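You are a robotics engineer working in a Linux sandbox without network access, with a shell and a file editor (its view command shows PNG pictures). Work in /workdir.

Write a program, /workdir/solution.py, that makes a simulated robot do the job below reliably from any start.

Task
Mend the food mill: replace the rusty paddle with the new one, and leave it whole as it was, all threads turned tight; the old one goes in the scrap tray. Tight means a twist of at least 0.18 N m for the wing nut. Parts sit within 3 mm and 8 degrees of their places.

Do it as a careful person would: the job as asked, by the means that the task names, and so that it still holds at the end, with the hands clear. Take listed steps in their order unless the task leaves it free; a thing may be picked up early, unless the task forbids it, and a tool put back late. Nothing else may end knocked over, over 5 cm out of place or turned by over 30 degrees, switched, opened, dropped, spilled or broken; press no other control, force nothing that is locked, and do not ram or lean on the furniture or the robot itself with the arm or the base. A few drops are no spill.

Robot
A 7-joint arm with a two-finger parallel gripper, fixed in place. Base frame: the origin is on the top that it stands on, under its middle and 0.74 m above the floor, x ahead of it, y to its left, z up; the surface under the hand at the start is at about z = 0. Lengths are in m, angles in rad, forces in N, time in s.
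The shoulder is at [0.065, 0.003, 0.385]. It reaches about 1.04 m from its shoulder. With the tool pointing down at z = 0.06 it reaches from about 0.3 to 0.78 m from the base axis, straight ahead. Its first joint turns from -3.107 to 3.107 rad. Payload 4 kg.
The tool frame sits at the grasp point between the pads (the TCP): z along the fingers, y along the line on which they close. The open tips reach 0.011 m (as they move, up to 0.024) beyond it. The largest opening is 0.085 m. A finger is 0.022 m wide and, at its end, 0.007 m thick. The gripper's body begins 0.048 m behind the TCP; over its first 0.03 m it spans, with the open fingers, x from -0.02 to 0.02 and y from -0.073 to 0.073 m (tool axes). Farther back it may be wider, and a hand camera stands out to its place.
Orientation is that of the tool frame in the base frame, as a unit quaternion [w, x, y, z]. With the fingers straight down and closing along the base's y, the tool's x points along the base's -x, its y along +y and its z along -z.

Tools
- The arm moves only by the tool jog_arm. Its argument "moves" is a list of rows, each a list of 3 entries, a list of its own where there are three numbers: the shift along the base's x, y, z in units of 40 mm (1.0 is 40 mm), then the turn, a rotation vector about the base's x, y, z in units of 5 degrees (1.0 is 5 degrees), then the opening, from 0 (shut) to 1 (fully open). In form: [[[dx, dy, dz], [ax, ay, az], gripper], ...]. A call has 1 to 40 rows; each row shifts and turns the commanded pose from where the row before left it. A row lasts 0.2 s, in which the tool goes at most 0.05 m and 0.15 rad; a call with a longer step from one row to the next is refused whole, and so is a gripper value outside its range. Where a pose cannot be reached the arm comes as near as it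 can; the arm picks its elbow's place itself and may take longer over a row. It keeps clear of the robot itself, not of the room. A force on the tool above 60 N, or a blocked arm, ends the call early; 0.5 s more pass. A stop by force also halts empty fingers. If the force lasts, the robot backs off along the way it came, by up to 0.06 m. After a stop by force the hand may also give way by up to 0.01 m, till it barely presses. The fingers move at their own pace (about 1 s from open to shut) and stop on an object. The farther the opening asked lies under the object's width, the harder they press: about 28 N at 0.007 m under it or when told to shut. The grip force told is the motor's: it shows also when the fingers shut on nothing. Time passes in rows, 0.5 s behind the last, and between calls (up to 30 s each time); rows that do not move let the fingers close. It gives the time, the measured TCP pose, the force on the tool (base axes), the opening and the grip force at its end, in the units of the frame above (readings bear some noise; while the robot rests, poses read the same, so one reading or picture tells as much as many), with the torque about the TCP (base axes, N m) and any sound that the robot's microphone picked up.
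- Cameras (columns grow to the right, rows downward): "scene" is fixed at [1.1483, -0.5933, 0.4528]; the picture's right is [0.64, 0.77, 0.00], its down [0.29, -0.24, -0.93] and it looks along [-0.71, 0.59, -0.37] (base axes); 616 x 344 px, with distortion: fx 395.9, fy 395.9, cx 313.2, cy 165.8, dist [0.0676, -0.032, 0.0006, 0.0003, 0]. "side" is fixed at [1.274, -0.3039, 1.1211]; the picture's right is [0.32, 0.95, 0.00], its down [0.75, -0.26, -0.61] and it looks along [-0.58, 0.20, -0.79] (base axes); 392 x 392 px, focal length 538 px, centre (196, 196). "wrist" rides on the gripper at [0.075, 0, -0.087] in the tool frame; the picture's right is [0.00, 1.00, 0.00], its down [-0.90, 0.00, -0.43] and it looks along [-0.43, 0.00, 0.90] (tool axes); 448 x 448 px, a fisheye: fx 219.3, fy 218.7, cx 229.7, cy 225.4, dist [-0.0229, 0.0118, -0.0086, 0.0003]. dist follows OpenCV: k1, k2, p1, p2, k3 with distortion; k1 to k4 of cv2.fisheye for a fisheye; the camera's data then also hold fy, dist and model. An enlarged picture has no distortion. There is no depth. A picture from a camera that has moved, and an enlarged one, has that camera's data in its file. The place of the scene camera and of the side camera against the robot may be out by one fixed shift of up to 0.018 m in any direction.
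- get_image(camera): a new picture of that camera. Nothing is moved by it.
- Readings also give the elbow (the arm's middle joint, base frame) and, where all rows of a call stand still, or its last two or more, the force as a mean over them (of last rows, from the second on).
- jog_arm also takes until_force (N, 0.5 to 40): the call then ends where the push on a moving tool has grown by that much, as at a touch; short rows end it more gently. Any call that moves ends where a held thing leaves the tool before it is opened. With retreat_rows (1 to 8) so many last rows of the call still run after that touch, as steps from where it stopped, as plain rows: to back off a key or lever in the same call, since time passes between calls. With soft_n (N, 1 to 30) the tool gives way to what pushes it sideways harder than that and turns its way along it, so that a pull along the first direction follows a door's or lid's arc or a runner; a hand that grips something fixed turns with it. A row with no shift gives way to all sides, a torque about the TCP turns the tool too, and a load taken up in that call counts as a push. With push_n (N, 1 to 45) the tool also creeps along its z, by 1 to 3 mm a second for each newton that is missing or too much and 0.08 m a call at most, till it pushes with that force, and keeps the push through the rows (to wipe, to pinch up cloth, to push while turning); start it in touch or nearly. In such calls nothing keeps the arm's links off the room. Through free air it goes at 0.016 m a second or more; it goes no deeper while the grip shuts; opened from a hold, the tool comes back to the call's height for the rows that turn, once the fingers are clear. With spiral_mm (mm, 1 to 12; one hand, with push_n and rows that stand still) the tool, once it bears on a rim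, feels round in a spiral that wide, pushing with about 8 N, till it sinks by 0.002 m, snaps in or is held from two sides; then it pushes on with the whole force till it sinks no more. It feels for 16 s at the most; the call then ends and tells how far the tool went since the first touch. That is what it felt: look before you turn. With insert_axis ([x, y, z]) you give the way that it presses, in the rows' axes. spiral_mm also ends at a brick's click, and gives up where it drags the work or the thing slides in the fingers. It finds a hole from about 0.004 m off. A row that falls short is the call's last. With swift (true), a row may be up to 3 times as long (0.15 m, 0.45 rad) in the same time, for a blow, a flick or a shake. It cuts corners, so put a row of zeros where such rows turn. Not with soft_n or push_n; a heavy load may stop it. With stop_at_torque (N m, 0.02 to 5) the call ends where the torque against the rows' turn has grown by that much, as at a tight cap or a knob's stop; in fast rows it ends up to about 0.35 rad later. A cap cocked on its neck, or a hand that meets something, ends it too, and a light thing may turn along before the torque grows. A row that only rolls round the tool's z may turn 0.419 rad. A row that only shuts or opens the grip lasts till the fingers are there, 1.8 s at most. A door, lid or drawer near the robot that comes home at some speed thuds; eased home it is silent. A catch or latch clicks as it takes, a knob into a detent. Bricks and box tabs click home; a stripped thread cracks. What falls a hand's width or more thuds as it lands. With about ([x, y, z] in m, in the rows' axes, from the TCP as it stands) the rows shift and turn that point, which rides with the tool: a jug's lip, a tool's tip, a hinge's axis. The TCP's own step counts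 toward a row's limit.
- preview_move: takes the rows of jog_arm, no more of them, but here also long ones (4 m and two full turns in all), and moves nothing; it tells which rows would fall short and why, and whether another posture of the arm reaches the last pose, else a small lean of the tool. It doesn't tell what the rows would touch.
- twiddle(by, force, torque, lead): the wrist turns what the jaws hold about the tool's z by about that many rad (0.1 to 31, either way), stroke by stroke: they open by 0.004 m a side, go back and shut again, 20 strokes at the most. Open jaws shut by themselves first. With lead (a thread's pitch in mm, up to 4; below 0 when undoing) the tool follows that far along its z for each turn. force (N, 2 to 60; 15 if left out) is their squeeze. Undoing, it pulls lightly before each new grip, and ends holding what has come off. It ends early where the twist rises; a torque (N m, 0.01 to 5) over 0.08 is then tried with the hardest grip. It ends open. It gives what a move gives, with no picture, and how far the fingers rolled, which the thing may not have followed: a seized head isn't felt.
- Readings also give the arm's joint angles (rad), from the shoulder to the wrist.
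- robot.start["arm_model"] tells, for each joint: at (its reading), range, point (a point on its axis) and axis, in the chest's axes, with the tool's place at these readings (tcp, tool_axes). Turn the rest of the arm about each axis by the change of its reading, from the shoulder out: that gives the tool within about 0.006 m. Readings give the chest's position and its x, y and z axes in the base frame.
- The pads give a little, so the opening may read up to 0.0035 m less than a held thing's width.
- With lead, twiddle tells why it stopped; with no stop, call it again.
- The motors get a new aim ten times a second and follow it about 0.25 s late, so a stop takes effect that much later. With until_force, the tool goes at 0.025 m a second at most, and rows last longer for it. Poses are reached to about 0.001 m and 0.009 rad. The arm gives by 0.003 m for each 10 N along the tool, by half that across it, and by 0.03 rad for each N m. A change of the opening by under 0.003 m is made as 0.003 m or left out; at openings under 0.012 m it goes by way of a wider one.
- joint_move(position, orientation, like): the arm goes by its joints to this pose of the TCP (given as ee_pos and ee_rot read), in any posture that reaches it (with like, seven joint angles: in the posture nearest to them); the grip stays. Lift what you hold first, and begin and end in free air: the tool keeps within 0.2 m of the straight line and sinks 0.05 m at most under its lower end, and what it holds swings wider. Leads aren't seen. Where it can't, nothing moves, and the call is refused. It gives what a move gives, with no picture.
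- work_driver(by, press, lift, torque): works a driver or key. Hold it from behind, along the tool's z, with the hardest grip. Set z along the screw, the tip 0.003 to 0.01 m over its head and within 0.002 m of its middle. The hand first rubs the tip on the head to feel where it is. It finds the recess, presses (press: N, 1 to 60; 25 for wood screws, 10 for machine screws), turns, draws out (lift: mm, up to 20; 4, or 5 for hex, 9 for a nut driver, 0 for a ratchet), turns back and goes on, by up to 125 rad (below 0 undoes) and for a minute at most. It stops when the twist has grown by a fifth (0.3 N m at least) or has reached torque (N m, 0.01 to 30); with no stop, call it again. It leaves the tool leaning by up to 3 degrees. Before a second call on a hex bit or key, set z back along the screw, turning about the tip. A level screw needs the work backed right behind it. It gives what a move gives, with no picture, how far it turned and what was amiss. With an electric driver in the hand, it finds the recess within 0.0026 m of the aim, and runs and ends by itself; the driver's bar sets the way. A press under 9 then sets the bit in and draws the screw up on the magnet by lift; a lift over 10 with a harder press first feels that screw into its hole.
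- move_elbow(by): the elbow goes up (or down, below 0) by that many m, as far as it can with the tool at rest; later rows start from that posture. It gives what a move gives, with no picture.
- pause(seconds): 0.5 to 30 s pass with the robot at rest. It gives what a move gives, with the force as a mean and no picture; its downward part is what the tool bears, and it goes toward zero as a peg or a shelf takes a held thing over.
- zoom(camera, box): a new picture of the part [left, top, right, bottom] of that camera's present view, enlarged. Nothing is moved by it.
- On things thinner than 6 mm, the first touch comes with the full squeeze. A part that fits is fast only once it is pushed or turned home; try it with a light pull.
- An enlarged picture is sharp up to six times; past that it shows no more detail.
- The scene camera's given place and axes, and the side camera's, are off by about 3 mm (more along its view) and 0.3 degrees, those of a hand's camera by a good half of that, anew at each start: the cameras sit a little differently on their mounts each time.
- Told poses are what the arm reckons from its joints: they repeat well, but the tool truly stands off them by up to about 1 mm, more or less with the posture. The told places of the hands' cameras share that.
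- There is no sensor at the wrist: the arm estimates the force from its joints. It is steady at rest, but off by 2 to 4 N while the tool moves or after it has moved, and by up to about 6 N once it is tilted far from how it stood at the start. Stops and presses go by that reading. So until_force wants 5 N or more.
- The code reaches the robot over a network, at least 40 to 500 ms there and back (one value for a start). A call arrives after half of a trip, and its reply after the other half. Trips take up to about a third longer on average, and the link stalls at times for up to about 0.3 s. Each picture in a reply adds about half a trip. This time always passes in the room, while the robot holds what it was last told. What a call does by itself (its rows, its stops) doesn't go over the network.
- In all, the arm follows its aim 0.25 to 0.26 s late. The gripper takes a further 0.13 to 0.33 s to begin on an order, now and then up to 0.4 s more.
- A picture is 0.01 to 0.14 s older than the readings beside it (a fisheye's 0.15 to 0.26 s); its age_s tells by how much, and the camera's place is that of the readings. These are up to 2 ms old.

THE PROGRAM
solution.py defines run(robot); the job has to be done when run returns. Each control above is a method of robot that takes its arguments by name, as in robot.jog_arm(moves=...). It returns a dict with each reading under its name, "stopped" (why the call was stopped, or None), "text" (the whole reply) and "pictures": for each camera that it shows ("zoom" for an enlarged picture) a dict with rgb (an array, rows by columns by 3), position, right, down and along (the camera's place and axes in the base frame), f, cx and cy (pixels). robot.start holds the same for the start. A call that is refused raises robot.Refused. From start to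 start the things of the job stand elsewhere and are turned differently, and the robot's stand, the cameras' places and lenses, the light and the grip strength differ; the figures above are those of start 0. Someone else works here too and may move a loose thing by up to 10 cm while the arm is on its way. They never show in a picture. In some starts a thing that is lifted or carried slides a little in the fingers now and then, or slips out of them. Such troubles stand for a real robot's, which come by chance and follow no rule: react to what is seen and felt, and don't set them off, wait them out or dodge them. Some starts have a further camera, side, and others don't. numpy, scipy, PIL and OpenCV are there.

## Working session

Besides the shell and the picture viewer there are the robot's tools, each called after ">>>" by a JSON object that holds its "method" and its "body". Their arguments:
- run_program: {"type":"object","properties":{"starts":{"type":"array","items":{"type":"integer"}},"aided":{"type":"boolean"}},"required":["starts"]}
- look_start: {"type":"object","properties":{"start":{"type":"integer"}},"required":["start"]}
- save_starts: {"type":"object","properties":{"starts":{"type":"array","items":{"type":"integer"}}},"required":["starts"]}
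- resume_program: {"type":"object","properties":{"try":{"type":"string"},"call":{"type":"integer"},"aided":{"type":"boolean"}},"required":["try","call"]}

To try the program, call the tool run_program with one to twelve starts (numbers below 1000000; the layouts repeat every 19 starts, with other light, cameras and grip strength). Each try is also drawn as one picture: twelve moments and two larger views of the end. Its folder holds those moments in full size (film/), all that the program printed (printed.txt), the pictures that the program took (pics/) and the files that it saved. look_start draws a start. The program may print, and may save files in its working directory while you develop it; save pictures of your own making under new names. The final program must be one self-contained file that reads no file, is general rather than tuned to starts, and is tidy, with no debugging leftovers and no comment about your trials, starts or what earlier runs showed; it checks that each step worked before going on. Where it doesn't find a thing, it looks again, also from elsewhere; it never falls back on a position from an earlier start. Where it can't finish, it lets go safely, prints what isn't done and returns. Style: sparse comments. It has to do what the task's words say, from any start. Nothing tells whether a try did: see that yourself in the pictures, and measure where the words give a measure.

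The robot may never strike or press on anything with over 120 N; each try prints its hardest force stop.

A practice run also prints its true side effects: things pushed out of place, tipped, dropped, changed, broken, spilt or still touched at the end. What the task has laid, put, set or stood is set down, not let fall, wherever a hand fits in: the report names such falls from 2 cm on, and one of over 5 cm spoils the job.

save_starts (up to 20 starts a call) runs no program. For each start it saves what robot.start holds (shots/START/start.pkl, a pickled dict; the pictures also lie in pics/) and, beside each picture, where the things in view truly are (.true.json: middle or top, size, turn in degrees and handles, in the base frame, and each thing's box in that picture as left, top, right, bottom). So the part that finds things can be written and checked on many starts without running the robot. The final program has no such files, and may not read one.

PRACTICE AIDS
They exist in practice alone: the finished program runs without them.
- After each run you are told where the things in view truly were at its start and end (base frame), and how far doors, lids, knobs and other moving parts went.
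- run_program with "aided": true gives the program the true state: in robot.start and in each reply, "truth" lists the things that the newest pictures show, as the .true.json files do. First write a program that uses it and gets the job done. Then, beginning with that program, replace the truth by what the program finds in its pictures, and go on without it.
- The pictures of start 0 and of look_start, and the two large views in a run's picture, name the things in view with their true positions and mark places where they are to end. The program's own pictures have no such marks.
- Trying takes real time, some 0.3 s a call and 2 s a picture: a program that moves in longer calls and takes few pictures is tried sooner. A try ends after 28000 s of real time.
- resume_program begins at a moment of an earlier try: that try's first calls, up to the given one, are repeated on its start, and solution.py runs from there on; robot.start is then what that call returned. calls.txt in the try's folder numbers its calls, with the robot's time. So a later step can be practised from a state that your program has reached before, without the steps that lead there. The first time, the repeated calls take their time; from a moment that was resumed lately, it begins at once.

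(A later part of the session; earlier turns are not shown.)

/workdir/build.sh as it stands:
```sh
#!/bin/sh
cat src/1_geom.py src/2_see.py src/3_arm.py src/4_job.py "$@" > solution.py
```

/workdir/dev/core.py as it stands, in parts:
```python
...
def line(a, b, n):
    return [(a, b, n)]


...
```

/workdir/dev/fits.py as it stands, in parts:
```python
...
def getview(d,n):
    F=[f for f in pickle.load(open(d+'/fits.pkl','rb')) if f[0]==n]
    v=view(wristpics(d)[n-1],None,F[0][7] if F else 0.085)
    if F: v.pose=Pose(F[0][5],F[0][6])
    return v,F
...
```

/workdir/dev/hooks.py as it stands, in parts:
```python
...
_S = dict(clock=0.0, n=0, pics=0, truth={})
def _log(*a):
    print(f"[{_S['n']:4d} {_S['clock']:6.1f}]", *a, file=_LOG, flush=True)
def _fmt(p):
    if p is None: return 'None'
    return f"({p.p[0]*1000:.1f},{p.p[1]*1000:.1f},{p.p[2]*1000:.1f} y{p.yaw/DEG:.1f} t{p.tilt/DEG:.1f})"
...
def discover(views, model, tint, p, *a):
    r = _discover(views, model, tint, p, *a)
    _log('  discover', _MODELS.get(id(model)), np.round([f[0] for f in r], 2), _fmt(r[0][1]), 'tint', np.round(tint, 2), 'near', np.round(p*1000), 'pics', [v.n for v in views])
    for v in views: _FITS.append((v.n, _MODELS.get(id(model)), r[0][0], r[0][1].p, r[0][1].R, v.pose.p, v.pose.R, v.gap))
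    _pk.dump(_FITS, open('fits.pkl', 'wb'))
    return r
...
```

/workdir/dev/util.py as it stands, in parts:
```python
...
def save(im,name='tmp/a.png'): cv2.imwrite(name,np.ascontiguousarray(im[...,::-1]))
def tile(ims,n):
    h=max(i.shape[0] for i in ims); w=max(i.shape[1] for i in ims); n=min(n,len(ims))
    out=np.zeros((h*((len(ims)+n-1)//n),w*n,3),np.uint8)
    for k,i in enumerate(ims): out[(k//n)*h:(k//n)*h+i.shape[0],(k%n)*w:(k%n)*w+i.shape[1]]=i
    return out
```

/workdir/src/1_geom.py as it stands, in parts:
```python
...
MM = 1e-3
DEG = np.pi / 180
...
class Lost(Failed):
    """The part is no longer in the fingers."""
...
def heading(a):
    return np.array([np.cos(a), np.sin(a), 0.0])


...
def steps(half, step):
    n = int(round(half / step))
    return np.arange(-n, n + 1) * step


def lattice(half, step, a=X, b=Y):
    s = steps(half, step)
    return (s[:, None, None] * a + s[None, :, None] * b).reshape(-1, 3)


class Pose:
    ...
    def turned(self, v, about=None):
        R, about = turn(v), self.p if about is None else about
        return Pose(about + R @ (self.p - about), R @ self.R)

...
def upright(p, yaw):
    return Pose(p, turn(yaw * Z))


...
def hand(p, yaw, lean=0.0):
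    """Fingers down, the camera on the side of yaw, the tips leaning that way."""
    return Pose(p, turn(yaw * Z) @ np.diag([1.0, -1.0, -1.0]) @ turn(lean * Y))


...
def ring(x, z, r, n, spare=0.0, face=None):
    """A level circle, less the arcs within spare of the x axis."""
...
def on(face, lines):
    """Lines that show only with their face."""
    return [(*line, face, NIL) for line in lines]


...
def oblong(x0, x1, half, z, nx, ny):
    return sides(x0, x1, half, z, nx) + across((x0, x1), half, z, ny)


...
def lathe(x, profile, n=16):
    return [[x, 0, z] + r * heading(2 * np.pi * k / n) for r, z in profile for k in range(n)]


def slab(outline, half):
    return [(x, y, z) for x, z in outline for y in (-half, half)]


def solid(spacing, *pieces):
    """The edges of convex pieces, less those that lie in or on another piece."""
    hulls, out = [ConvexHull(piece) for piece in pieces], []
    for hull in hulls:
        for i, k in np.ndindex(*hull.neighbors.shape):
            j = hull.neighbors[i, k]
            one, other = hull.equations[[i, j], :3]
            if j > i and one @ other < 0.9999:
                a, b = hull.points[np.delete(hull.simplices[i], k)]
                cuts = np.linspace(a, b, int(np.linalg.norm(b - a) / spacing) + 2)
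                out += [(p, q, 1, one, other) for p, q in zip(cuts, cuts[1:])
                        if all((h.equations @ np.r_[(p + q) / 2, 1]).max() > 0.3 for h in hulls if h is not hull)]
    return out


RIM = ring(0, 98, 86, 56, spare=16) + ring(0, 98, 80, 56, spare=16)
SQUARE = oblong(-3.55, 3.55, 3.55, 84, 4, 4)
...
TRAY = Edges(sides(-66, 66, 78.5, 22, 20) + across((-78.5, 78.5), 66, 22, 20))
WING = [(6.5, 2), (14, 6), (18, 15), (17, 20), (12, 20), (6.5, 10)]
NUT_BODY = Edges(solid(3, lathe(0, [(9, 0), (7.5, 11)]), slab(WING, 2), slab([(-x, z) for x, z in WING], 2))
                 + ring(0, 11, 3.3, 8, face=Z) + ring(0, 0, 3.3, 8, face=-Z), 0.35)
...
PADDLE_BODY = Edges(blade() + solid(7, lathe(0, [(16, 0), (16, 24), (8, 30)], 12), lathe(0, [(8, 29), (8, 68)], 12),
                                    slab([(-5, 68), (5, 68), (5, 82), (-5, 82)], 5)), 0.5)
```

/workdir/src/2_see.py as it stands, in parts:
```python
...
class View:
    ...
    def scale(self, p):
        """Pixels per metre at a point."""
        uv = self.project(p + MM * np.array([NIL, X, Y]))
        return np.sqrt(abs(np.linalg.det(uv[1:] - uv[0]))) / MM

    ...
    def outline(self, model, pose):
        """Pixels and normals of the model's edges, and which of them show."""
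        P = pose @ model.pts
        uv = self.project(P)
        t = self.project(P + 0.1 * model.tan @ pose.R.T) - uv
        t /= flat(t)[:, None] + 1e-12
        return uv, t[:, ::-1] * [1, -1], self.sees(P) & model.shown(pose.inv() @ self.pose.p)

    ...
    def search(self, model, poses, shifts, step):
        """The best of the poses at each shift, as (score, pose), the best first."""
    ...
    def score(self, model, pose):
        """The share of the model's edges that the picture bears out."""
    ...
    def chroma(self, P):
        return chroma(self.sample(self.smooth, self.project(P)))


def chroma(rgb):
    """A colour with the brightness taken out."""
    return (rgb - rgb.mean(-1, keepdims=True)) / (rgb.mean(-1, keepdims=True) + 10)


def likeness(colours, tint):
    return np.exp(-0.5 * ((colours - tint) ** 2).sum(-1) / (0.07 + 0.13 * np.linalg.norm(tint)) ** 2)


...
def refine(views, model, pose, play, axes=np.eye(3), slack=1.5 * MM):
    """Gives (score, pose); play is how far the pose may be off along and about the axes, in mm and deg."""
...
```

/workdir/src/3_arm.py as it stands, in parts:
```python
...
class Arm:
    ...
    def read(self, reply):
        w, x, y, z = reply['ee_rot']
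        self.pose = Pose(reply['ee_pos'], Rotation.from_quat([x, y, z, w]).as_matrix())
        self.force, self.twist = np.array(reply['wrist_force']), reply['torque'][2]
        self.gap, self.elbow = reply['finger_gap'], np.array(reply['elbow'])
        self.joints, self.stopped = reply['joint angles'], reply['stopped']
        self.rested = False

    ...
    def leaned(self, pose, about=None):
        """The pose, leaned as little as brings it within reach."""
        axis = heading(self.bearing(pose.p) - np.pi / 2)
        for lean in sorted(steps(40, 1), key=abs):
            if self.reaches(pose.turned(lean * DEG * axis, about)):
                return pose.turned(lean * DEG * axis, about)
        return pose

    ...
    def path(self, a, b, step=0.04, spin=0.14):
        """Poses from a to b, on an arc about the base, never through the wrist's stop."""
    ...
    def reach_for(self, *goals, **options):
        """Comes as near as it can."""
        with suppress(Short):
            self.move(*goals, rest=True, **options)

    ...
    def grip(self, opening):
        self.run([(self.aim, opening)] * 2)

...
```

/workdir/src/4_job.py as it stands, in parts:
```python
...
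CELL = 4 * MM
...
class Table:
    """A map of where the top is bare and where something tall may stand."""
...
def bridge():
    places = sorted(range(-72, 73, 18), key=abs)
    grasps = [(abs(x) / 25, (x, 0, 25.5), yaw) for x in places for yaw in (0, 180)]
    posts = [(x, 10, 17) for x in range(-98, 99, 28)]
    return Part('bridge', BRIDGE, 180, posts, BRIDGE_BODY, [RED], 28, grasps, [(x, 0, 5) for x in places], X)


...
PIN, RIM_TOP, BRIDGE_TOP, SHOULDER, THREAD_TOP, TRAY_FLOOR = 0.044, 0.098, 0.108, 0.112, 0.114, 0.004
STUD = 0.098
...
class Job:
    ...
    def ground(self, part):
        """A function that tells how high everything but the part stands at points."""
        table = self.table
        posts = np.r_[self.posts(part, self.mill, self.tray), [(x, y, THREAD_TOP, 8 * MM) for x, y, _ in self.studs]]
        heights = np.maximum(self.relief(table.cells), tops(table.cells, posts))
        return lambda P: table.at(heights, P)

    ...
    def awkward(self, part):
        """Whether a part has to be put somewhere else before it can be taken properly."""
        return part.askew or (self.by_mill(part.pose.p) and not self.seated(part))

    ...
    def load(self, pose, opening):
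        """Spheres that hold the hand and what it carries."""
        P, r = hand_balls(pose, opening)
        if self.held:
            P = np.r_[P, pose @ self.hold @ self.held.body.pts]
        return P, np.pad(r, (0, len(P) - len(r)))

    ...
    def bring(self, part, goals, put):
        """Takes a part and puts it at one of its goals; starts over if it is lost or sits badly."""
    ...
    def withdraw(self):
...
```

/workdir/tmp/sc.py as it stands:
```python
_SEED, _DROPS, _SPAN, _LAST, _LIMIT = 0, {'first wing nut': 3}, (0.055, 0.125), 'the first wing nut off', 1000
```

View /workdir/tmp/a.png

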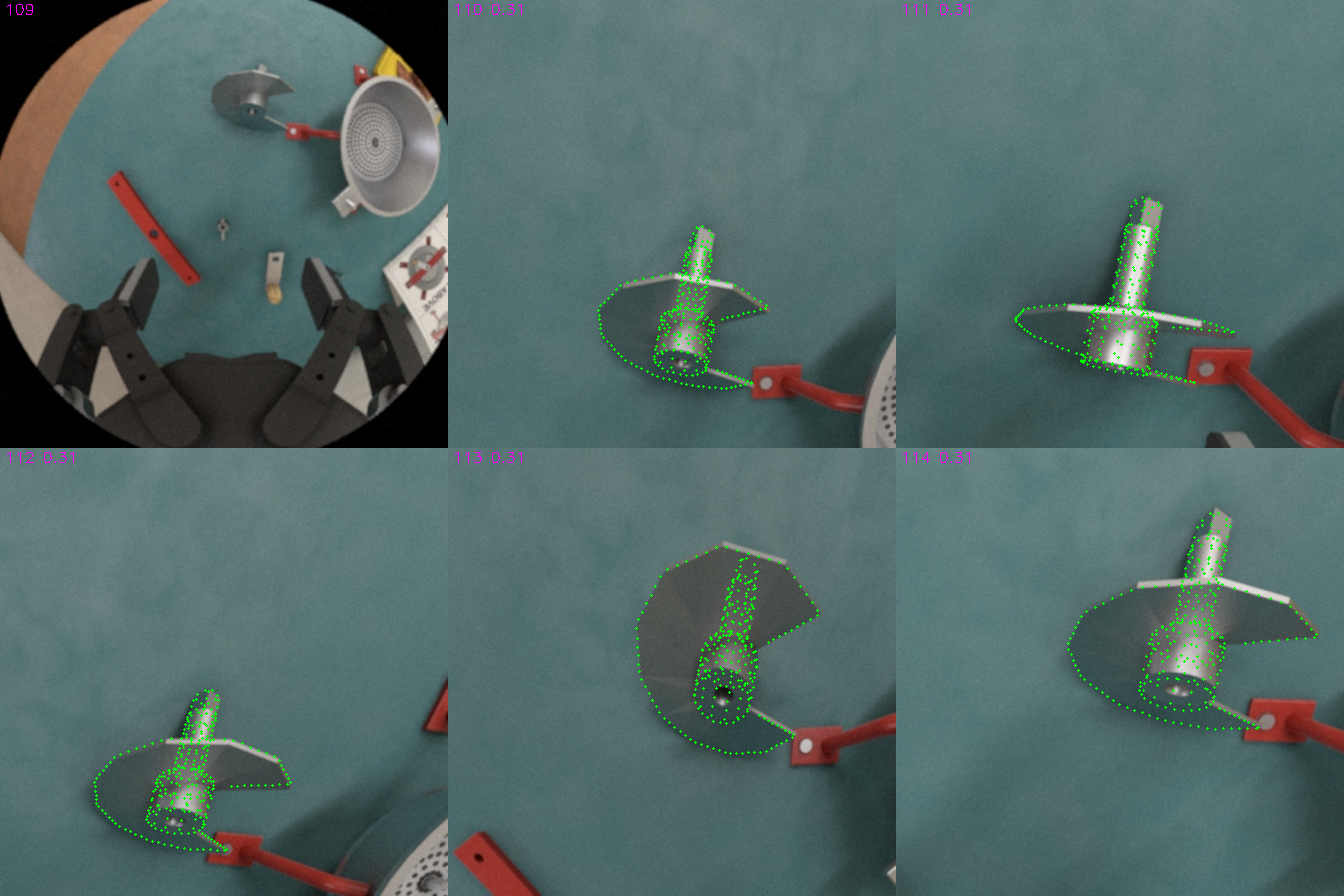

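```bash
cd /workdir && cat dev/fits.py | head -50; cat > tmp/t1.py <<'E'
import sys; sys.path.insert(0,'/workdir/dev')
from fits import *
d='runs/024_start25'
F=pickle.load(open(d+'/fits.pkl','rb'))
tint=np.array([0.04,0,-0.04])
for n in list(range(110,116))+list(range(131,146))+[189,190,191,198,199,200]:
    f=[f for f in F if f[0]==n and f[1]=='PADDLE_BODY'][0]
    v=getview(d,n)[0]; pose=Pose(f[3],f[4])
    c=v.chroma(pose@PADDLE_BODY.inner)
    print(n,round(f[2],2),'raw',round(v.score(PADDLE_BODY,pose),2),'share',round(likeness(c,tint).mean(),2),np.round(np.median(c,0),2))
E
python tmp/t1.py
```

```text
# usage: fits.py RUNDIR pic pic ...   -> tmp/a.png with the fitted models drawn
import sys; sys.path.insert(0,'/workdir/dev')
from off import *
def pics(d): return [f for f in sorted(glob.glob(d+'/pics/*.png'),key=lambda f:int(f.split('/')[-1].split('_')[0])) if not f.split('/')[-1].startswith('000')]
def getview(d,n):
    F=[f for f in pickle.load(open(d+'/fits.pkl','rb')) if f[0]==n]
    v=view(wristpics(d)[n-1],None,F[0][7] if F else 0.085)
    if F: v.pose=Pose(F[0][5],F[0][6])
    return v,F
def wristpics(d): return [f for f in pics(d) if 'wrist' in f or 'zoom' in f]
if __name__=='__main__':
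    d=sys.argv[1]; ims=[]
    for a in sys.argv[2:]:
        n=int(a.rstrip('r')); v,F=getview(d,n)
        im=draw(v,[] if a.endswith('r') else [(globals()[f[1]],Pose(f[3],f[4])) for f in F[-1:] if f[1]],448/v.rgb.shape[1])
        cv2.putText(im,a+(' %.2f'%F[-1][2] if F else ''),(4,14),0,.5,(255,0,255)); ims.append(im)
    save(tile(ims,3))
110 0.31 raw 0.29 share 0.6 [-0.    0.01 -0.01]
111 0.31 raw 0.36 share 0.68 [ 0.01  0.   -0.01]
112 0.31 raw 0.27 share 0.58 [-0.    0.01 -0.  ]
113 0.31 raw 0.32 share 0.5 [-0.01  0.02 -0.01]
114 0.31 raw 0.35 share 0.57 [ 0.    0.01 -0.01]
115 0.31 raw 0.27 share 0.61 [ 0.01  0.01 -0.02]
131 0.33 raw 0.35 share 0.85 [ 0.01 -0.   -0.01]
132 0.33 raw 0.33 share 0.89 [ 0.02 -0.   -0.01]
133 0.33 raw 0.3 share 0.89 [ 0.02 -0.   -0.01]
134 0.25 raw 0.24 share 0.88 [ 0.02 -0.   -0.01]
135 0.25 raw 0.32 share 0.83 [ 0.01 -0.   -0.01]
136 0.25 raw 0.18 share 0.75 [ 0.01  0.   -0.01]
137 0.29 raw 0.21 share 0.83 [ 0.01 -0.   -0.01]
138 0.29 raw 0.33 share 0.87 [ 0.01 -0.   -0.01]
139 0.29 raw 0.32 share 0.88 [ 0.01 -0.   -0.01]
140 0.34 raw 0.3 share 0.86 [ 0.01 -0.   -0.01]
141 0.34 raw 0.35 share 0.91 [ 0.02 -0.   -0.01]
142 0.34 raw 0.36 share 0.89 [ 0.02 -0.   -0.01]
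143 0.33 raw 0.26 share 0.87 [ 0.01 -0.   -0.01]
144 0.33 raw 0.33 share 0.88 [ 0.01 -0.   -0.01]
145 0.33 raw 0.38 share 0.87 [ 0.01 -0.   -0.01]
189 0.37 raw 0.39 share 0.86 [ 0.01 -0.   -0.01]
190 0.37 raw 0.2 share 0.9 [ 0.02 -0.   -0.02]
191 0.37 raw 0.51 share 0.89 [ 0.01 -0.   -0.01]
198 0.35 raw 0.45 share 0.86 [ 0.01 -0.   -0.01]
199 0.35 raw 0.18 share 0.91 [ 0.02 -0.   -0.02]
200 0.35 raw 0.41 share 0.88 [ 0.01 -0.   -0.01]
```

```bash
cd /workdir && cat > tmp/t2.py <<'E'
import sys; sys.path.insert(0,'/workdir/dev')
from fits import *
d='runs/024_start25'
F=pickle.load(open(d+'/fits.pkl','rb'))
ims=[]
for n in (111,114):
    f=[f for f in F if f[0]==n and f[1]=='PADDLE_BODY'][0]
    v=getview(d,n)[0]; pose=Pose(f[3],f[4])
    uv,nm,seen=v.outline(PADDLE_BODY,pose)
    c=(uv.min(0)+uv.max(0))/2; h=np.ptp(uv,axis=0).max()/2+8; k=660/(2*h)
    M=np.array([[k,0,-k*(c[0]-h)],[0,k,-k*(c[1]-h)]])
    im=cv2.warpAffine(v.rgb.astype(np.uint8),M,(660,660),flags=cv2.INTER_CUBIC); im2=im.copy()
    for p in uv[seen]: cv2.circle(im2,tuple(np.rint(M@np.r_[p,1]).astype(int)),2,(255,0,0),-1)
    ims+=[im,im2]; print(v.rgb.shape, v.scale(pose.p))
save(tile(ims,2))
E
python tmp/t2.py
```

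```text
(448, 448, 3) 2010.7634572829495
(448, 448, 3) 2357.1973901629417
```

View /workdir/tmp/a.png

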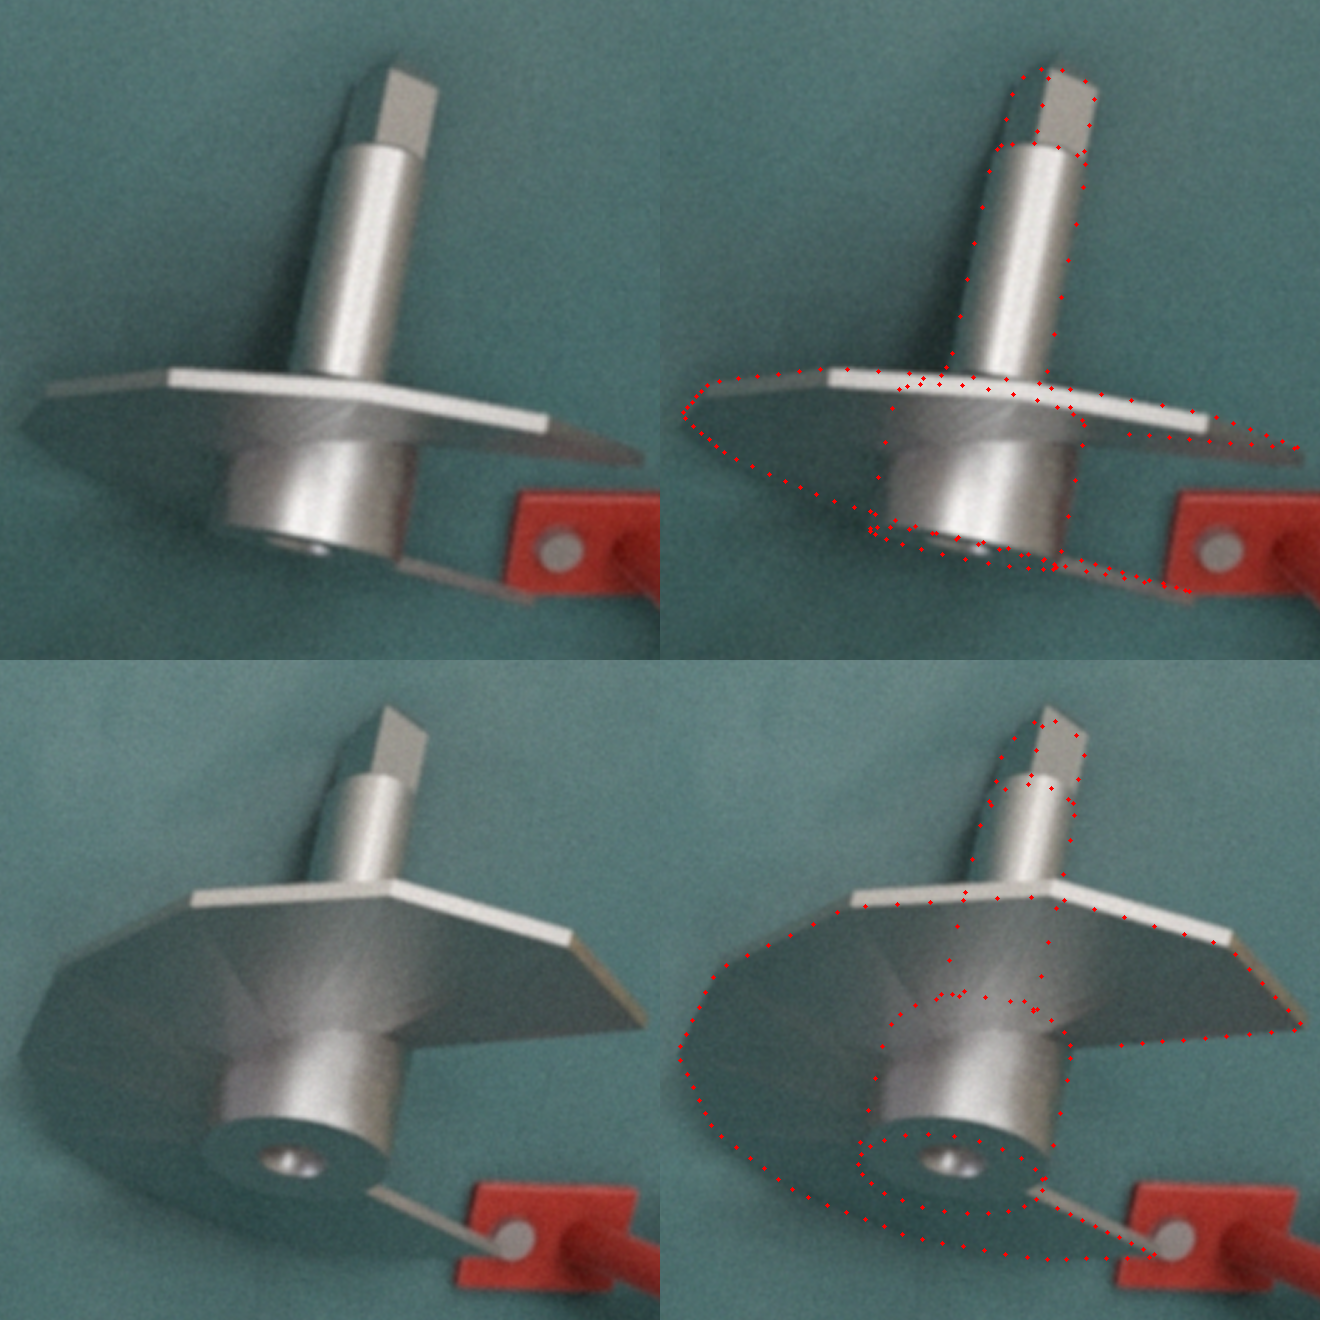

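```bash
cd /workdir && cat dev/off.py | head -20 && python - <<'E'
p='src/1_geom.py'; s=open(p).read()
def rep(a,b):
    global s
    assert s.count(a)==1,a
    s=s.replace(a,b)
i=s.index('def solid(spacing'); j=s.index('RIM = ring')
s=s[:i]+'''def wedge(k):
    return [r * heading(i * 30 * DEG) + (z + 1.85 * i) * Z for i in (k, k + 1) for r in (14, 51) for z in (0.5, 3.5)]


def creases(hull, spacing):
    for i, k in np.ndindex(*hull.neighbors.shape):
        j = hull.neighbors[i, k]
        one, other = hull.equations[[i, j], :3]
        if j > i and one @ other < 0.99:
            a, b = hull.points[np.delete(hull.simplices[i], k)]
            cuts = np.linspace(a, b, int(np.linalg.norm(b - a) / spacing) + 2)
            yield from ((p, q, 1, one, other) for p, q in zip(cuts, cuts[1:]))


class Body(Edges):
    """A part made of convex pieces, which hide one another's edges; marks are further lines on them."""

    WAYS = np.array([np.sqrt(1 - z * z) * heading(2.4 * k) + z * Z for k, z in enumerate(np.linspace(-1, 1, 400))])

    def __init__(self, spacing, true_to, pieces, marks):
        hulls = [ConvexHull(piece) for piece in pieces]
        lines = [line for hull in hulls for line in creases(hull, spacing)
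                 if sum((h.equations @ np.r_[(line[0] + line[1]) / 2, 1]).max() < 0.3 for h in hulls) == 1]
        super().__init__(lines + marks, true_to)
        self.clear = np.ones((len(self.WAYS), len(self.pts)), bool)
        for hull in hulls:
            over = np.insert(self.pts / MM, 3, 1, axis=1) @ hull.equations.T
            slope = (self.WAYS @ hull.equations[:, :3].T)[:, None] + 1e-9
            enters = np.where(slope < 0, -over / slope, 0).max(-1)
            leaves = np.where(slope > 0, -over / slope, np.inf).min(-1)
            self.clear &= (enters > leaves) | (over.max(1) < 0.3)

    def shown(self, eye):
        return super().shown(eye) & self.clear[((eye - self.middle) @ self.WAYS.T).argmax(-1)]


'''+s[j:]
i=s.index('NUT_BODY = ')
s=s[:i]+'''NUT_BODY = Body(3, 0.35, [lathe(0, [(9, 0), (7.5, 11)]), slab(WING, 2), slab([(-x, z) for x, z in WING], 2)],
                ring(0, 11, 3.3, 8, face=Z) + ring(0, 0, 3.3, 8, face=-Z))
CRANK_BODY = Body(6, 0.5, [block(-12, 69, 0, 11, 12), lathe(57, [(8, 11), (11.4, 23), (11.4, 42), (8, 48)])],
                  on(Z, oblong(-5.6, 5.6, 5.6, 11, 2, 2)) + on(-Z, oblong(-5.6, 5.6, 5.6, 0, 2, 2)))
BRIDGE_BODY = Body(10, 0.5, [block(-112, 112, 0, 10, 14)],
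                   [e for x, r in ((0, 8.6), (98, 3.7), (-98, 3.7))
                    for e in ring(x, 10, r, 6, face=Z) + ring(x, 0, r, 6, face=-Z)])
PADDLE_BODY = Body(7, 0.5, [lathe(0, [(16, 0), (16, 24), (8, 30)], 12), lathe(0, [(8, 29), (8, 68)], 12),
                            block(-5, 5, 68, 82, 5), *map(wedge, range(10))], ring(0, 0, 5.5, 8, face=-Z))
'''
rep('''def wedge(k):''','''def block(x0, x1, z0, z1, half):
    return slab(product((x0, x1), (z0, z1)), half)


def wedge(k):''')
open(p,'w').write(s)
E
./build.sh dev/hooks.py; cat > tmp/t3.py <<'E'
import sys,time; sys.path.insert(0,'/workdir/dev')
t0=time.time()
from fits import *
print('load',time.time()-t0,[len(b.pts) for b in (NUT_BODY,CRANK_BODY,BRIDGE_BODY,PADDLE_BODY)])
d='runs/024_start25'
F=pickle.load(open(d+'/fits.pkl','rb'))
ims=[]
for ns in ((110,111,112),(113,114,115),(189,190,191),(140,141,142),(198,199,200)):
    f=[f for f in F if f[0]==ns[0] and f[1]=='PADDLE_BODY'][0]
    vs=[getview(d,n)[0] for n in ns]; sc,pose=refine(vs,PADDLE_BODY,Pose(f[3],f[4]),(3,3,3,5,5,5))
    print(ns,round(f[2],2),round(sc,2),[round(v.score(PADDLE_BODY,pose),2) for v in vs])
    if ns[0]>120: continue
    for v in vs[1:]:
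        uv,nm,seen=v.outline(PADDLE_BODY,pose)
        c=(uv.min(0)+uv.max(0))/2; h=np.ptp(uv,axis=0).max()/2+8; k=660/(2*h)
        M=np.array([[k,0,-k*(c[0]-h)],[0,k,-k*(c[1]-h)]])
        im=cv2.warpAffine(v.rgb.astype(np.uint8),M,(660,660),flags=cv2.INTER_CUBIC)
        for p in uv[seen]: cv2.circle(im,tuple(np.rint(M@np.r_[p,1]).astype(int)),2,(255,0,0),-1)
        ims+=[im]
save(tile(ims,2))
E
python tmp/t3.py
```

```text
import sys,glob,pickle,re,json
sys.path.insert(0,'/workdir/dev')
from util import *
src=''.join(open(f'/workdir/src/{n}.py').read() for n in ('1_geom','2_see','3_arm'))
import os
if os.path.exists('/workdir/src/4_job.py'): src+=open('/workdir/src/4_job.py').read()
exec(compile(src,'sol','exec'))
_st=pickle.load(open('/workdir/shots/0/start.pkl','rb'))
_w,_x,_y,_z=_st['ee_rot']
MOUNT=Pose(_st['ee_pos'],Rotation.from_quat([_x,_y,_z,_w]).as_matrix()).inv()@camera_pose(_st['pictures']['wrist'])
def view(path,err=None,gap=0.085):
    return View(load(path.replace('.png','')),MOUNT,np.zeros(6) if err is None else err,gap)
def draw(v,items,scale=1):
    im=cv2.resize(v.rgb.astype(np.uint8),None,fx=scale,fy=scale,interpolation=cv2.INTER_CUBIC)
    for m,p in items:
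        P=p@m.pts
        for (u,w),s in zip(v.project(P),v.sees(P)):
            cv2.circle(im,(int((u+.5)*scale-.5),int((w+.5)*scale-.5)),1,(0,255,0) if s else (255,0,255),-1)
    return im
def survey(s):
load 2.113682270050049 [186, 292, 148, 451]
(110, 111, 112) 0.31 0.42 [np.float64(0.46), np.float64(0.4), np.float64(0.41)]
(113, 114, 115) 0.31 0.21 [np.float64(0.21), np.float64(0.24), np.float64(0.19)]
(189, 190, 191) 0.37 0.32 [np.float64(0.37), np.float64(0.19), np.float64(0.41)]
(140, 141, 142) 0.34 0.28 [np.float64(0.3), np.float64(0.25), np.float64(0.29)]
(198, 199, 200) 0.35 0.32 [np.float64(0.44), np.float64(0.15), np.float64(0.38)]
```

View /workdir/tmp/a.png

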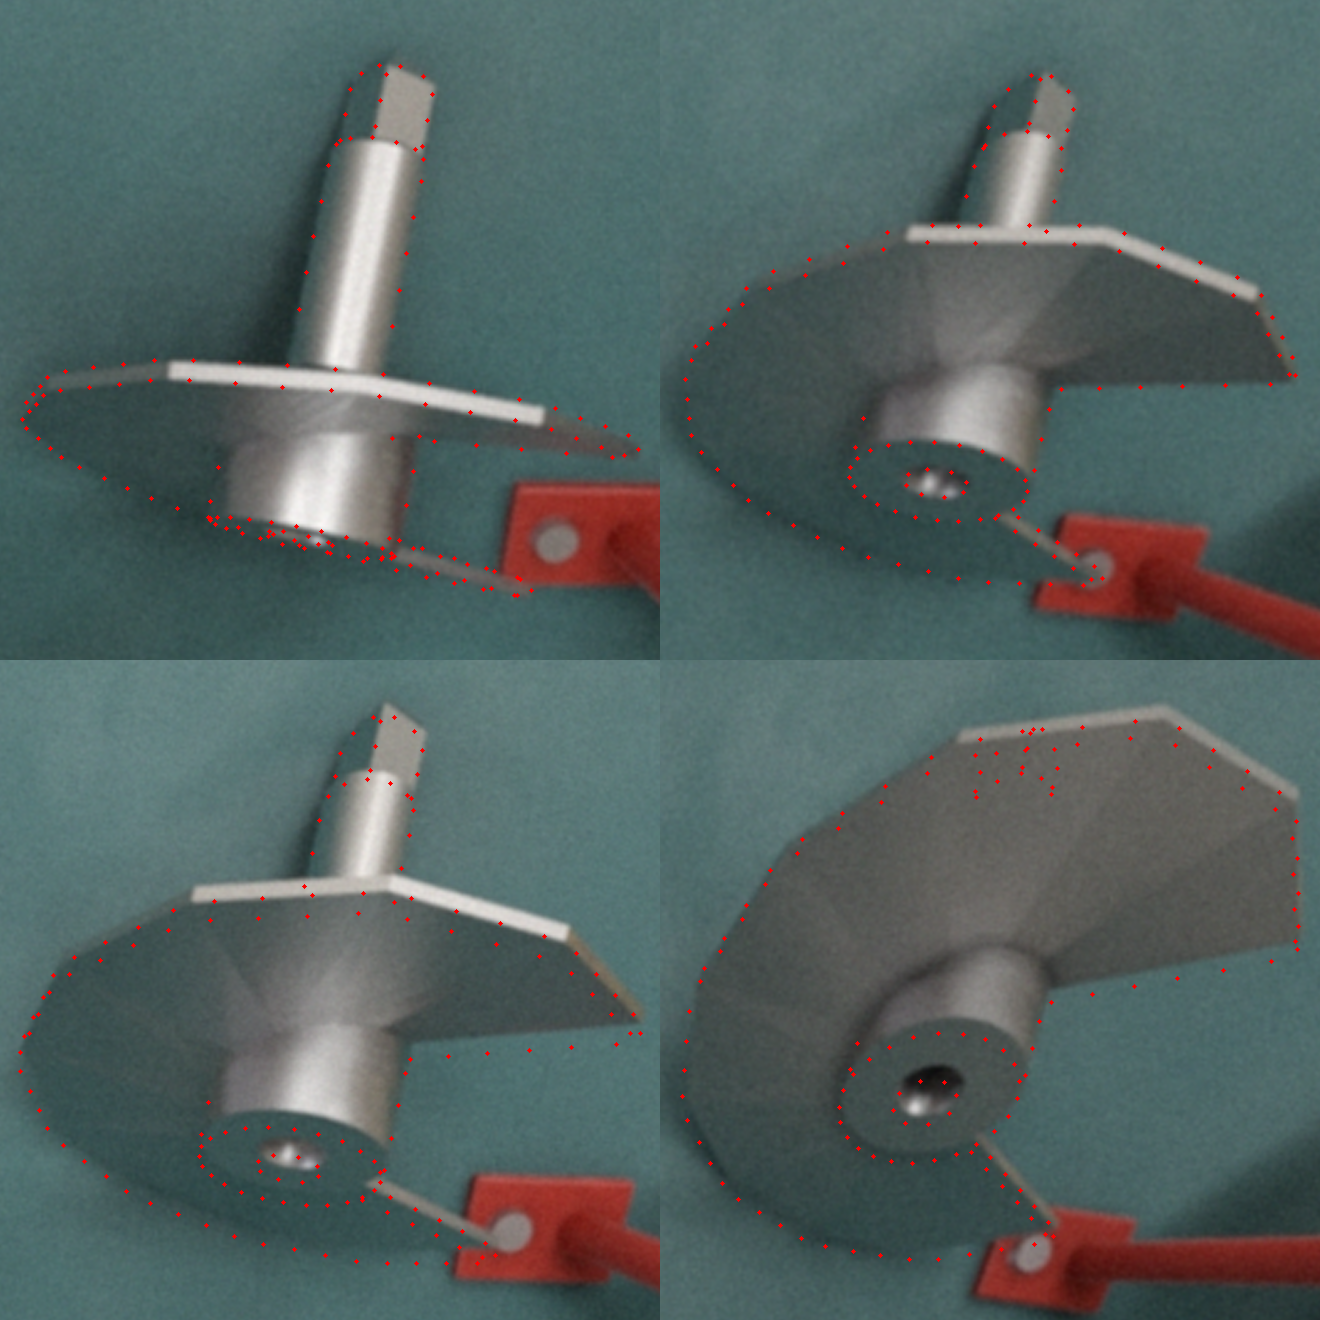

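```bash
cd /workdir && nproc && cat > dev/alldisc.py <<'E'
# usage: alldisc.py OUT RUNGLOB...  -> redo every discover call with old score >= 0.24; saves results
import sys,time,os; sys.path.insert(0,'/workdir/dev')
os.environ['OMP_NUM_THREADS']=os.environ['OPENBLAS_NUM_THREADS']='1'
from fits import *
cv2.setNumThreads(1)
from multiprocessing import Pool
pat=r'\((\S+),(\S+),(\S+) y(\S+)'
def P(m): return upright(np.array([float(m.group(i)) for i in (1,2,3)])*MM*[1,1,0],float(m.group(4))*DEG)
class R: start=pickle.load(open('/workdir/shots/0/start.pkl','rb'))
def mkjob(d):
    L=open(d+'/log.txt').read()
    job=Job(R); job.mill.pose=P(re.search(r'cal True .*?'+pat,L)); job.tray.pose=P(max(re.finditer(r'match TRAY \S+ '+pat,L[:3000]),key=lambda m:m.group(0).split()[2]))
    job.table=Table.__new__(Table); t=job.table; t.middle=job.mill.pose.p; t.size=len(steps(0.68,CELL)); t.cells=(t.middle+lattice(0.68,CELL)).reshape(t.size,t.size,3)
    mill=job.mill.pose; job.studs=[mill@(s*STUD*X) for s in (1,-1)]
    job.bridge.pose=mill+RIM_TOP*Z; job.old.pose=mill+PIN*Z
    return job
def one(m):
    d,name,old,oldp,tint,near_,ns=m; job=mkjob(d)
    part={'CRANK_BODY':job.crank,'NUT_BODY':job.nuts[0],'BRIDGE_BODY':job.bridge,'PADDLE_BODY':job.new}[name]
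    views=[getview(d,n)[0] for n in ns]; t0=time.process_time()
    r=discover(views,part.body,tint,near_,0.05,[job.relief,job.ground(part)],np.random.default_rng(0))
    s,p=r[0]
    return dict(d=d,name=name,old=old,oldp=oldp,tint=tint,near=near_,ns=ns,scores=[f[0] for f in r],p=p.p,R=p.R,t=time.process_time()-t0,mill=job.mill.pose.p)
def calls(d,least=0.24):
    seen=[]
    for m in re.finditer(r'discover (\w+) \[(\S+).*? \((\S+),(\S+),(\S+) y.*tint \[(.*?)\] near \[(.*?)\] pics \[(.*)\]',open(d+'/log.txt').read()):
        p=np.array([float(m.group(i)) for i in (3,4,5)])*MM
        if float(m.group(2))>=least and sum(np.linalg.norm(p-q)<0.008 for q in seen)<2:
            seen.append(p)
            yield d,m.group(1),float(m.group(2)),p,np.array(m.group(6).split(),float),np.array(m.group(7).split(),float)*MM,[int(x) for x in m.group(8).split(',')]
if __name__=='__main__':
    todo=[c for g in sys.argv[2:] for d in sorted(glob.glob(g)) for c in calls(d)]
    print(len(todo),flush=True)
    with Pool(os.cpu_count()) as pool: res=pool.map(one,todo,1)
    pickle.dump(res,open(sys.argv[1],'wb'))
E
time python dev/alldisc.py tmp/d1.pkl 'runs/024_start*' 'runs/023_start*'
```

```text
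2
252
Still running in the background as job /tmp/bash_jobs.1000/b274148dd251 (pid 7189).
```

```bash
cd /workdir; J=/tmp/bash_jobs.1000/b274148dd251; cat $J/rc 2>/dev/null; cat $J/stdout $J/stderr; ps aux | grep alldisc | head -4; ls -la tmp/d1.pkl
```

```text
2
252
agent     7220  0.0  0.0   4320  2656 ?        S    20:32   0:00 grep alldiscls: cannot access 'tmp/d1.pkl': No such file or directory
```

```bash
cd /workdir && cat > dev/topple.py <<'E'


# ---- dev: topple the new paddle over the table, several times
_hover = Job.hover
_R = dict(n=_TIMES)
class _Done(Exception): pass
def _h(self, goals, height):
    part, arm = self.held, self.arm
    rng = _R.setdefault('rng', np.random.default_rng(int(abs(arm.robot.start['ee_pos'][0]) * 1e4) + _SEED))
    if _R['n'] and not self.awkward(part):
        _R['n'] -= 1
        goal = _hover(self, goals, 0.14)
        arm.reach_for(arm.leaned(arm.aim.turned(rng.uniform(25, 45) * DEG * heading(rng.uniform(0, 6.3)))))
        _log('DROP', part.name, _fmt(arm.pose @ self.hold))
        arm.grip(0.07); _R['t'] = _S['clock']
        arm.reach_for(arm.leaned(hand(arm.aim.p, arm.aim.yaw)))
        raise Lost('dev drop')
    return _hover(self, goals, height)
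Job.hover = _h
def _st(self):
    yield 'survey', self.survey
    def g():
        self.bring(self.new, self.berths, self.set_down)
        self.withdraw(); print('DEV END'); raise _Done
    yield 'topple', g
    yield 'x', lambda: None
Job.agenda = _st
_pic = Arm.look
def _lk(self, *a):
    if _S['clock'] > _R.get('t', 1e9) + _LIMIT: _log('! DEV TIME LIMIT'); print('DEV TIME LIMIT'); raise _Done
    return _pic(self, *a)
Arm.look = _lk
_run2 = run
def run(robot):
    try: _run2(robot)
    except _Done: pass
E
echo "_SEED, _TIMES, _LIMIT = 0, 3, 500" > tmp/sc.py; ./build.sh dev/hooks.py tmp/sc.py dev/topple.py; cat /tmp/bash_jobs.1000/b274148dd251/rc 2>/dev/null
```

```text
(no output)
```

>>> {"method": "run_program", "body": {"starts": [0,1,4,6,10,11,13,16]}}

```text
start 0: the program ran to its end; ended at 296 s after 135 calls; force stops 0; side effects: none; picture: runs/025_start0/film.png
truly, at the start (base frame, m): new paddle middle [0.462, 0.11, 0.042], turned -90.0 degrees; red bridge middle [0.537, -0.099, 0.103], turned 135.0 degrees; mill crank middle [0.545, -0.07, 0.135], turned 75.0 degrees; wing nut middle [0.607, -0.168, 0.118], turned 135.0 degrees; wing nut middle [0.468, -0.03, 0.118], turned 135.0 degrees; rusty paddle middle [0.537, -0.099, 0.086], turned 75.0 degrees; scrap top [0.66, -0.236, 0.004], turned -37.0 degrees
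truly, at the end (base frame, m): new paddle middle [0.626, 0.157, 0.042], turned 30.0 degrees; red bridge middle [0.537, -0.099, 0.103], turned 135.0 degrees; mill crank middle [0.545, -0.07, 0.135], turned 75.0 degrees; wing nut middle [0.607, -0.168, 0.118], turned 135.0 degrees; wing nut middle [0.468, -0.03, 0.118], turned 135.0 degrees; rusty paddle middle [0.537, -0.099, 0.086], turned 75.0 degrees; scrap top [0.66, -0.236, 0.004], turned -37.0 degrees
DEV END

start 1: the program ran to its end; ended at 389 s after 166 calls; force stops 0; side effects: fm paddle was dropped, not set down; picture: runs/025_start1/film.png
truly, at the start (base frame, m): new paddle middle [0.38, -0.017, 0.042], turned 162.0 degrees; red bridge middle [0.573, -0.205, 0.103], turned 135.0 degrees; mill crank middle [0.58, -0.176, 0.135], turned 75.0 degrees; wing nut middle [0.642, -0.274, 0.118], turned 135.0 degrees; wing nut middle [0.503, -0.136, 0.118], turned 135.0 degrees; rusty paddle middle [0.573, -0.205, 0.086], turned 75.0 degrees; scrap top [0.682, -0.331, 0.004], turned -31.0 degrees; leaflet middle [0.371, -0.502, 0.133], turned 132.0 degrees
truly, at the end (base frame, m): new paddle middle [0.529, 0.063, 0.042], turned -150.0 degrees; red bridge middle [0.573, -0.205, 0.103], turned 135.0 degrees; mill crank middle [0.58, -0.176, 0.135], turned 75.0 degrees; wing nut middle [0.642, -0.274, 0.118], turned 135.0 degrees; wing nut middle [0.503, -0.136, 0.118], turned 135.0 degrees; rusty paddle middle [0.573, -0.205, 0.086], turned 75.0 degrees; scrap top [0.682, -0.331, 0.004], turned -31.0 degrees
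DEV END

start 4: the program ran to its end; ended at 444 s after 191 calls; force stops 0; side effects: none; picture: runs/025_start4/film.png
truly, at the start (base frame, m): new paddle middle [0.647, 0.329, 0.042], turned 51.0 degrees; red bridge middle [0.537, 0.099, 0.103], turned 45.0 degrees; mill crank middle [0.566, 0.091, 0.135], turned -15.0 degrees; wing nut middle [0.468, 0.03, 0.118], turned 45.0 degrees; wing nut middle [0.607, 0.168, 0.118], turned 45.0 degrees; rusty paddle middle [0.537, 0.099, 0.086], turned -15.0 degrees; scrap top [0.409, -0.024, 0.004], turned 75.0 degrees; leaflet middle [0.305, 0.345, 0.133], turned 64.0 degrees; scrap tray middle [0.409, -0.024, 0.011], turned 75.0 degrees
truly, at the end (base frame, m): new paddle middle [0.589, -0.173, 0.042], turned 0.0 degrees; red bridge middle [0.537, 0.099, 0.103], turned 45.0 degrees; mill crank middle [0.566, 0.091, 0.135], turned -15.0 degrees; wing nut middle [0.468, 0.03, 0.118], turned 45.0 degrees; wing nut middle [0.607, 0.168, 0.118], turned 45.0 degrees; rusty paddle middle [0.537, 0.099, 0.086], turned -15.0 degrees; scrap top [0.409, -0.024, 0.004], turned 75.0 degrees; scrap tray middle [0.409, -0.024, 0.011], turned 75.0 degrees
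DEV END

start 6: the program ran to its end; ended at 601 s after 187 calls; force stops 0; side effects: fm paddle is still touched; picture: runs/025_start6/film.png
truly, at the start (base frame, m): new paddle middle [0.638, 0.012, 0.042], turned -129.0 degrees; red bridge middle [0.643, -0.205, 0.103], turned 135.0 degrees; mill crank middle [0.651, -0.176, 0.135], turned 75.0 degrees; wing nut middle [0.713, -0.274, 0.118], turned 135.0 degrees; wing nut middle [0.574, -0.136, 0.118], turned 135.0 degrees; rusty paddle middle [0.643, -0.205, 0.086], turned 75.0 degrees; scrap top [0.782, -0.332, 0.004], turned 149.0 degrees
truly, at the end (base frame, m): new paddle middle [0.596, 0.164, 0.078], turned -171.0 degrees; red bridge middle [0.643, -0.205, 0.103], turned 135.0 degrees; mill crank middle [0.651, -0.176, 0.135], turned 75.0 degrees; wing nut middle [0.713, -0.274, 0.118], turned 135.0 degrees; wing nut middle [0.574, -0.136, 0.118], turned 135.0 degrees; rusty paddle middle [0.643, -0.205, 0.086], turned 75.0 degrees; scrap top [0.782, -0.332, 0.004], turned 149.0 degrees
DEV TIME LIMIT

start 10: the program ran to its end; ended at 462 s after 195 calls; force stops 0; side effects: fm paddle was dropped, not set down; picture: runs/025_start10/film.png
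truly, at the start (base frame, m): new paddle middle [0.662, 0.485, 0.042], turned 48.0 degrees; red bridge middle [0.467, 0.382, 0.103], turned 45.0 degrees; mill crank middle [0.495, 0.374, 0.135], turned -15.0 degrees; wing nut middle [0.397, 0.312, 0.118], turned 45.0 degrees; wing nut middle [0.536, 0.451, 0.118], turned 45.0 degrees; rusty paddle middle [0.467, 0.382, 0.086], turned -15.0 degrees; scrap top [0.375, 0.228, 0.004], turned 125.0 degrees; scrap tray middle [0.375, 0.228, 0.011], turned 125.0 degrees
truly, at the end (base frame, m): new paddle middle [0.579, 0.146, 0.042], turned 0.0 degrees; red bridge middle [0.467, 0.382, 0.103], turned 45.0 degrees; mill crank middle [0.495, 0.374, 0.135], turned -15.0 degrees; wing nut middle [0.397, 0.312, 0.118], turned 45.0 degrees; wing nut middle [0.536, 0.451, 0.118], turned 45.0 degrees; rusty paddle middle [0.467, 0.382, 0.086], turned -15.0 degrees; scrap top [0.372, 0.232, 0.004], turned 127.0 degrees; scrap tray middle [0.372, 0.232, 0.011], turned 127.0 degrees
DEV END

start 11: the program ran to its end; ended at 453 s after 187 calls; force stops 0; side effects: fm paddle was dropped, not set down; picture: runs/025_start11/film.png
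truly, at the start (base frame, m): new paddle middle [0.248, -0.282, 0.042], turned 180.0 degrees; red bridge middle [0.21, -0.45, 0.103], turned 90.0 degrees; mill crank middle [0.236, -0.435, 0.135], turned 30.0 degrees; wing nut middle [0.21, -0.548, 0.118], turned 90.0 degrees; wing nut middle [0.21, -0.352, 0.118], turned 90.0 degrees; rusty paddle middle [0.21, -0.45, 0.086], turned 30.0 degrees; scrap top [0.238, -0.619, 0.004], turned 128.0 degrees; leaflet middle [-0.061, -0.448, 0.133], turned 92.0 degrees
truly, at the end (base frame, m): new paddle middle [0.432, -0.29, 0.042], turned 150.0 degrees; red bridge middle [0.21, -0.45, 0.103], turned 90.0 degrees; mill crank middle [0.236, -0.435, 0.135], turned 30.0 degrees; wing nut middle [0.21, -0.548, 0.118], turned 90.0 degrees; wing nut middle [0.21, -0.352, 0.118], turned 90.0 degrees; rusty paddle middle [0.21, -0.45, 0.086], turned 30.0 degrees; scrap top [0.238, -0.619, 0.004], turned 128.0 degrees
DEV END

start 13: the program ran to its end; ended at 727 s after 242 calls; force stops 0; side effects: fm paddle on the floor; picture: runs/025_start13/film.png
truly, at the start (base frame, m): new paddle middle [0.038, 0.823, 0.042], turned 167.0 degrees; red bridge middle [0.16, 0.6, 0.103], turned 90.0 degrees; mill crank middle [0.185, 0.615, 0.135], turned 30.0 degrees; wing nut middle [0.16, 0.502, 0.118], turned 90.0 degrees; wing nut middle [0.16, 0.698, 0.118], turned 90.0 degrees; rusty paddle middle [0.16, 0.6, 0.086], turned 30.0 degrees; scrap top [0.195, 0.41, 0.004], turned -133.0 degrees; leaflet middle [-0.129, 0.49, 0.133], turned 102.0 degrees; scrap tray middle [0.195, 0.41, 0.011], turned -133.0 degrees
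truly, at the end (base frame, m): new paddle middle [0.7, 0.156, -0.698], turned 46.0 degrees; red bridge middle [0.16, 0.6, 0.103], turned 90.0 degrees; mill crank middle [0.185, 0.615, 0.135], turned 30.0 degrees; wing nut middle [0.16, 0.502, 0.118], turned 90.0 degrees; wing nut middle [0.16, 0.698, 0.118], turned 90.0 degrees; rusty paddle middle [0.16, 0.6, 0.086], turned 30.0 degrees; scrap top [0.194, 0.41, 0.004], turned -133.0 degrees; scrap tray middle [0.194, 0.41, 0.011], turned -133.0 degrees; leaflet middle [-0.129, 0.49, 0.133], turned 102.0 degrees
Trouble with topple: the new paddle is nowhere to be seen.
DEV TIME LIMIT

start 16: the program ran to its end; ended at 426 s after 177 calls; force stops 0; side effects: fm paddle was dropped, not set down; picture: runs/025_start16/film.png
truly, at the start (base frame, m): new paddle middle [0.325, 0.528, 0.042], turned -24.0 degrees; red bridge middle [0.45, 0.31, 0.103], turned 180.0 degrees; mill crank middle [0.435, 0.336, 0.135], turned 120.0 degrees; wing nut middle [0.548, 0.31, 0.118], turned 180.0 degrees; wing nut middle [0.352, 0.31, 0.118], turned 180.0 degrees; rusty paddle middle [0.45, 0.31, 0.086], turned 120.0 degrees; scrap top [0.71, 0.31, 0.004], turned 180.0 degrees
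truly, at the end (base frame, m): new paddle middle [0.19, 0.386, 0.042], turned -30.0 degrees; red bridge middle [0.45, 0.31, 0.103], turned 180.0 degrees; mill crank middle [0.435, 0.336, 0.135], turned 120.0 degrees; wing nut middle [0.548, 0.31, 0.118], turned 180.0 degrees; wing nut middle [0.352, 0.31, 0.118], turned 180.0 degrees; rusty paddle middle [0.45, 0.31, 0.086], turned 120.0 degrees; scrap top [0.71, 0.31, 0.004], turned 180.0 degrees
DEV END
```

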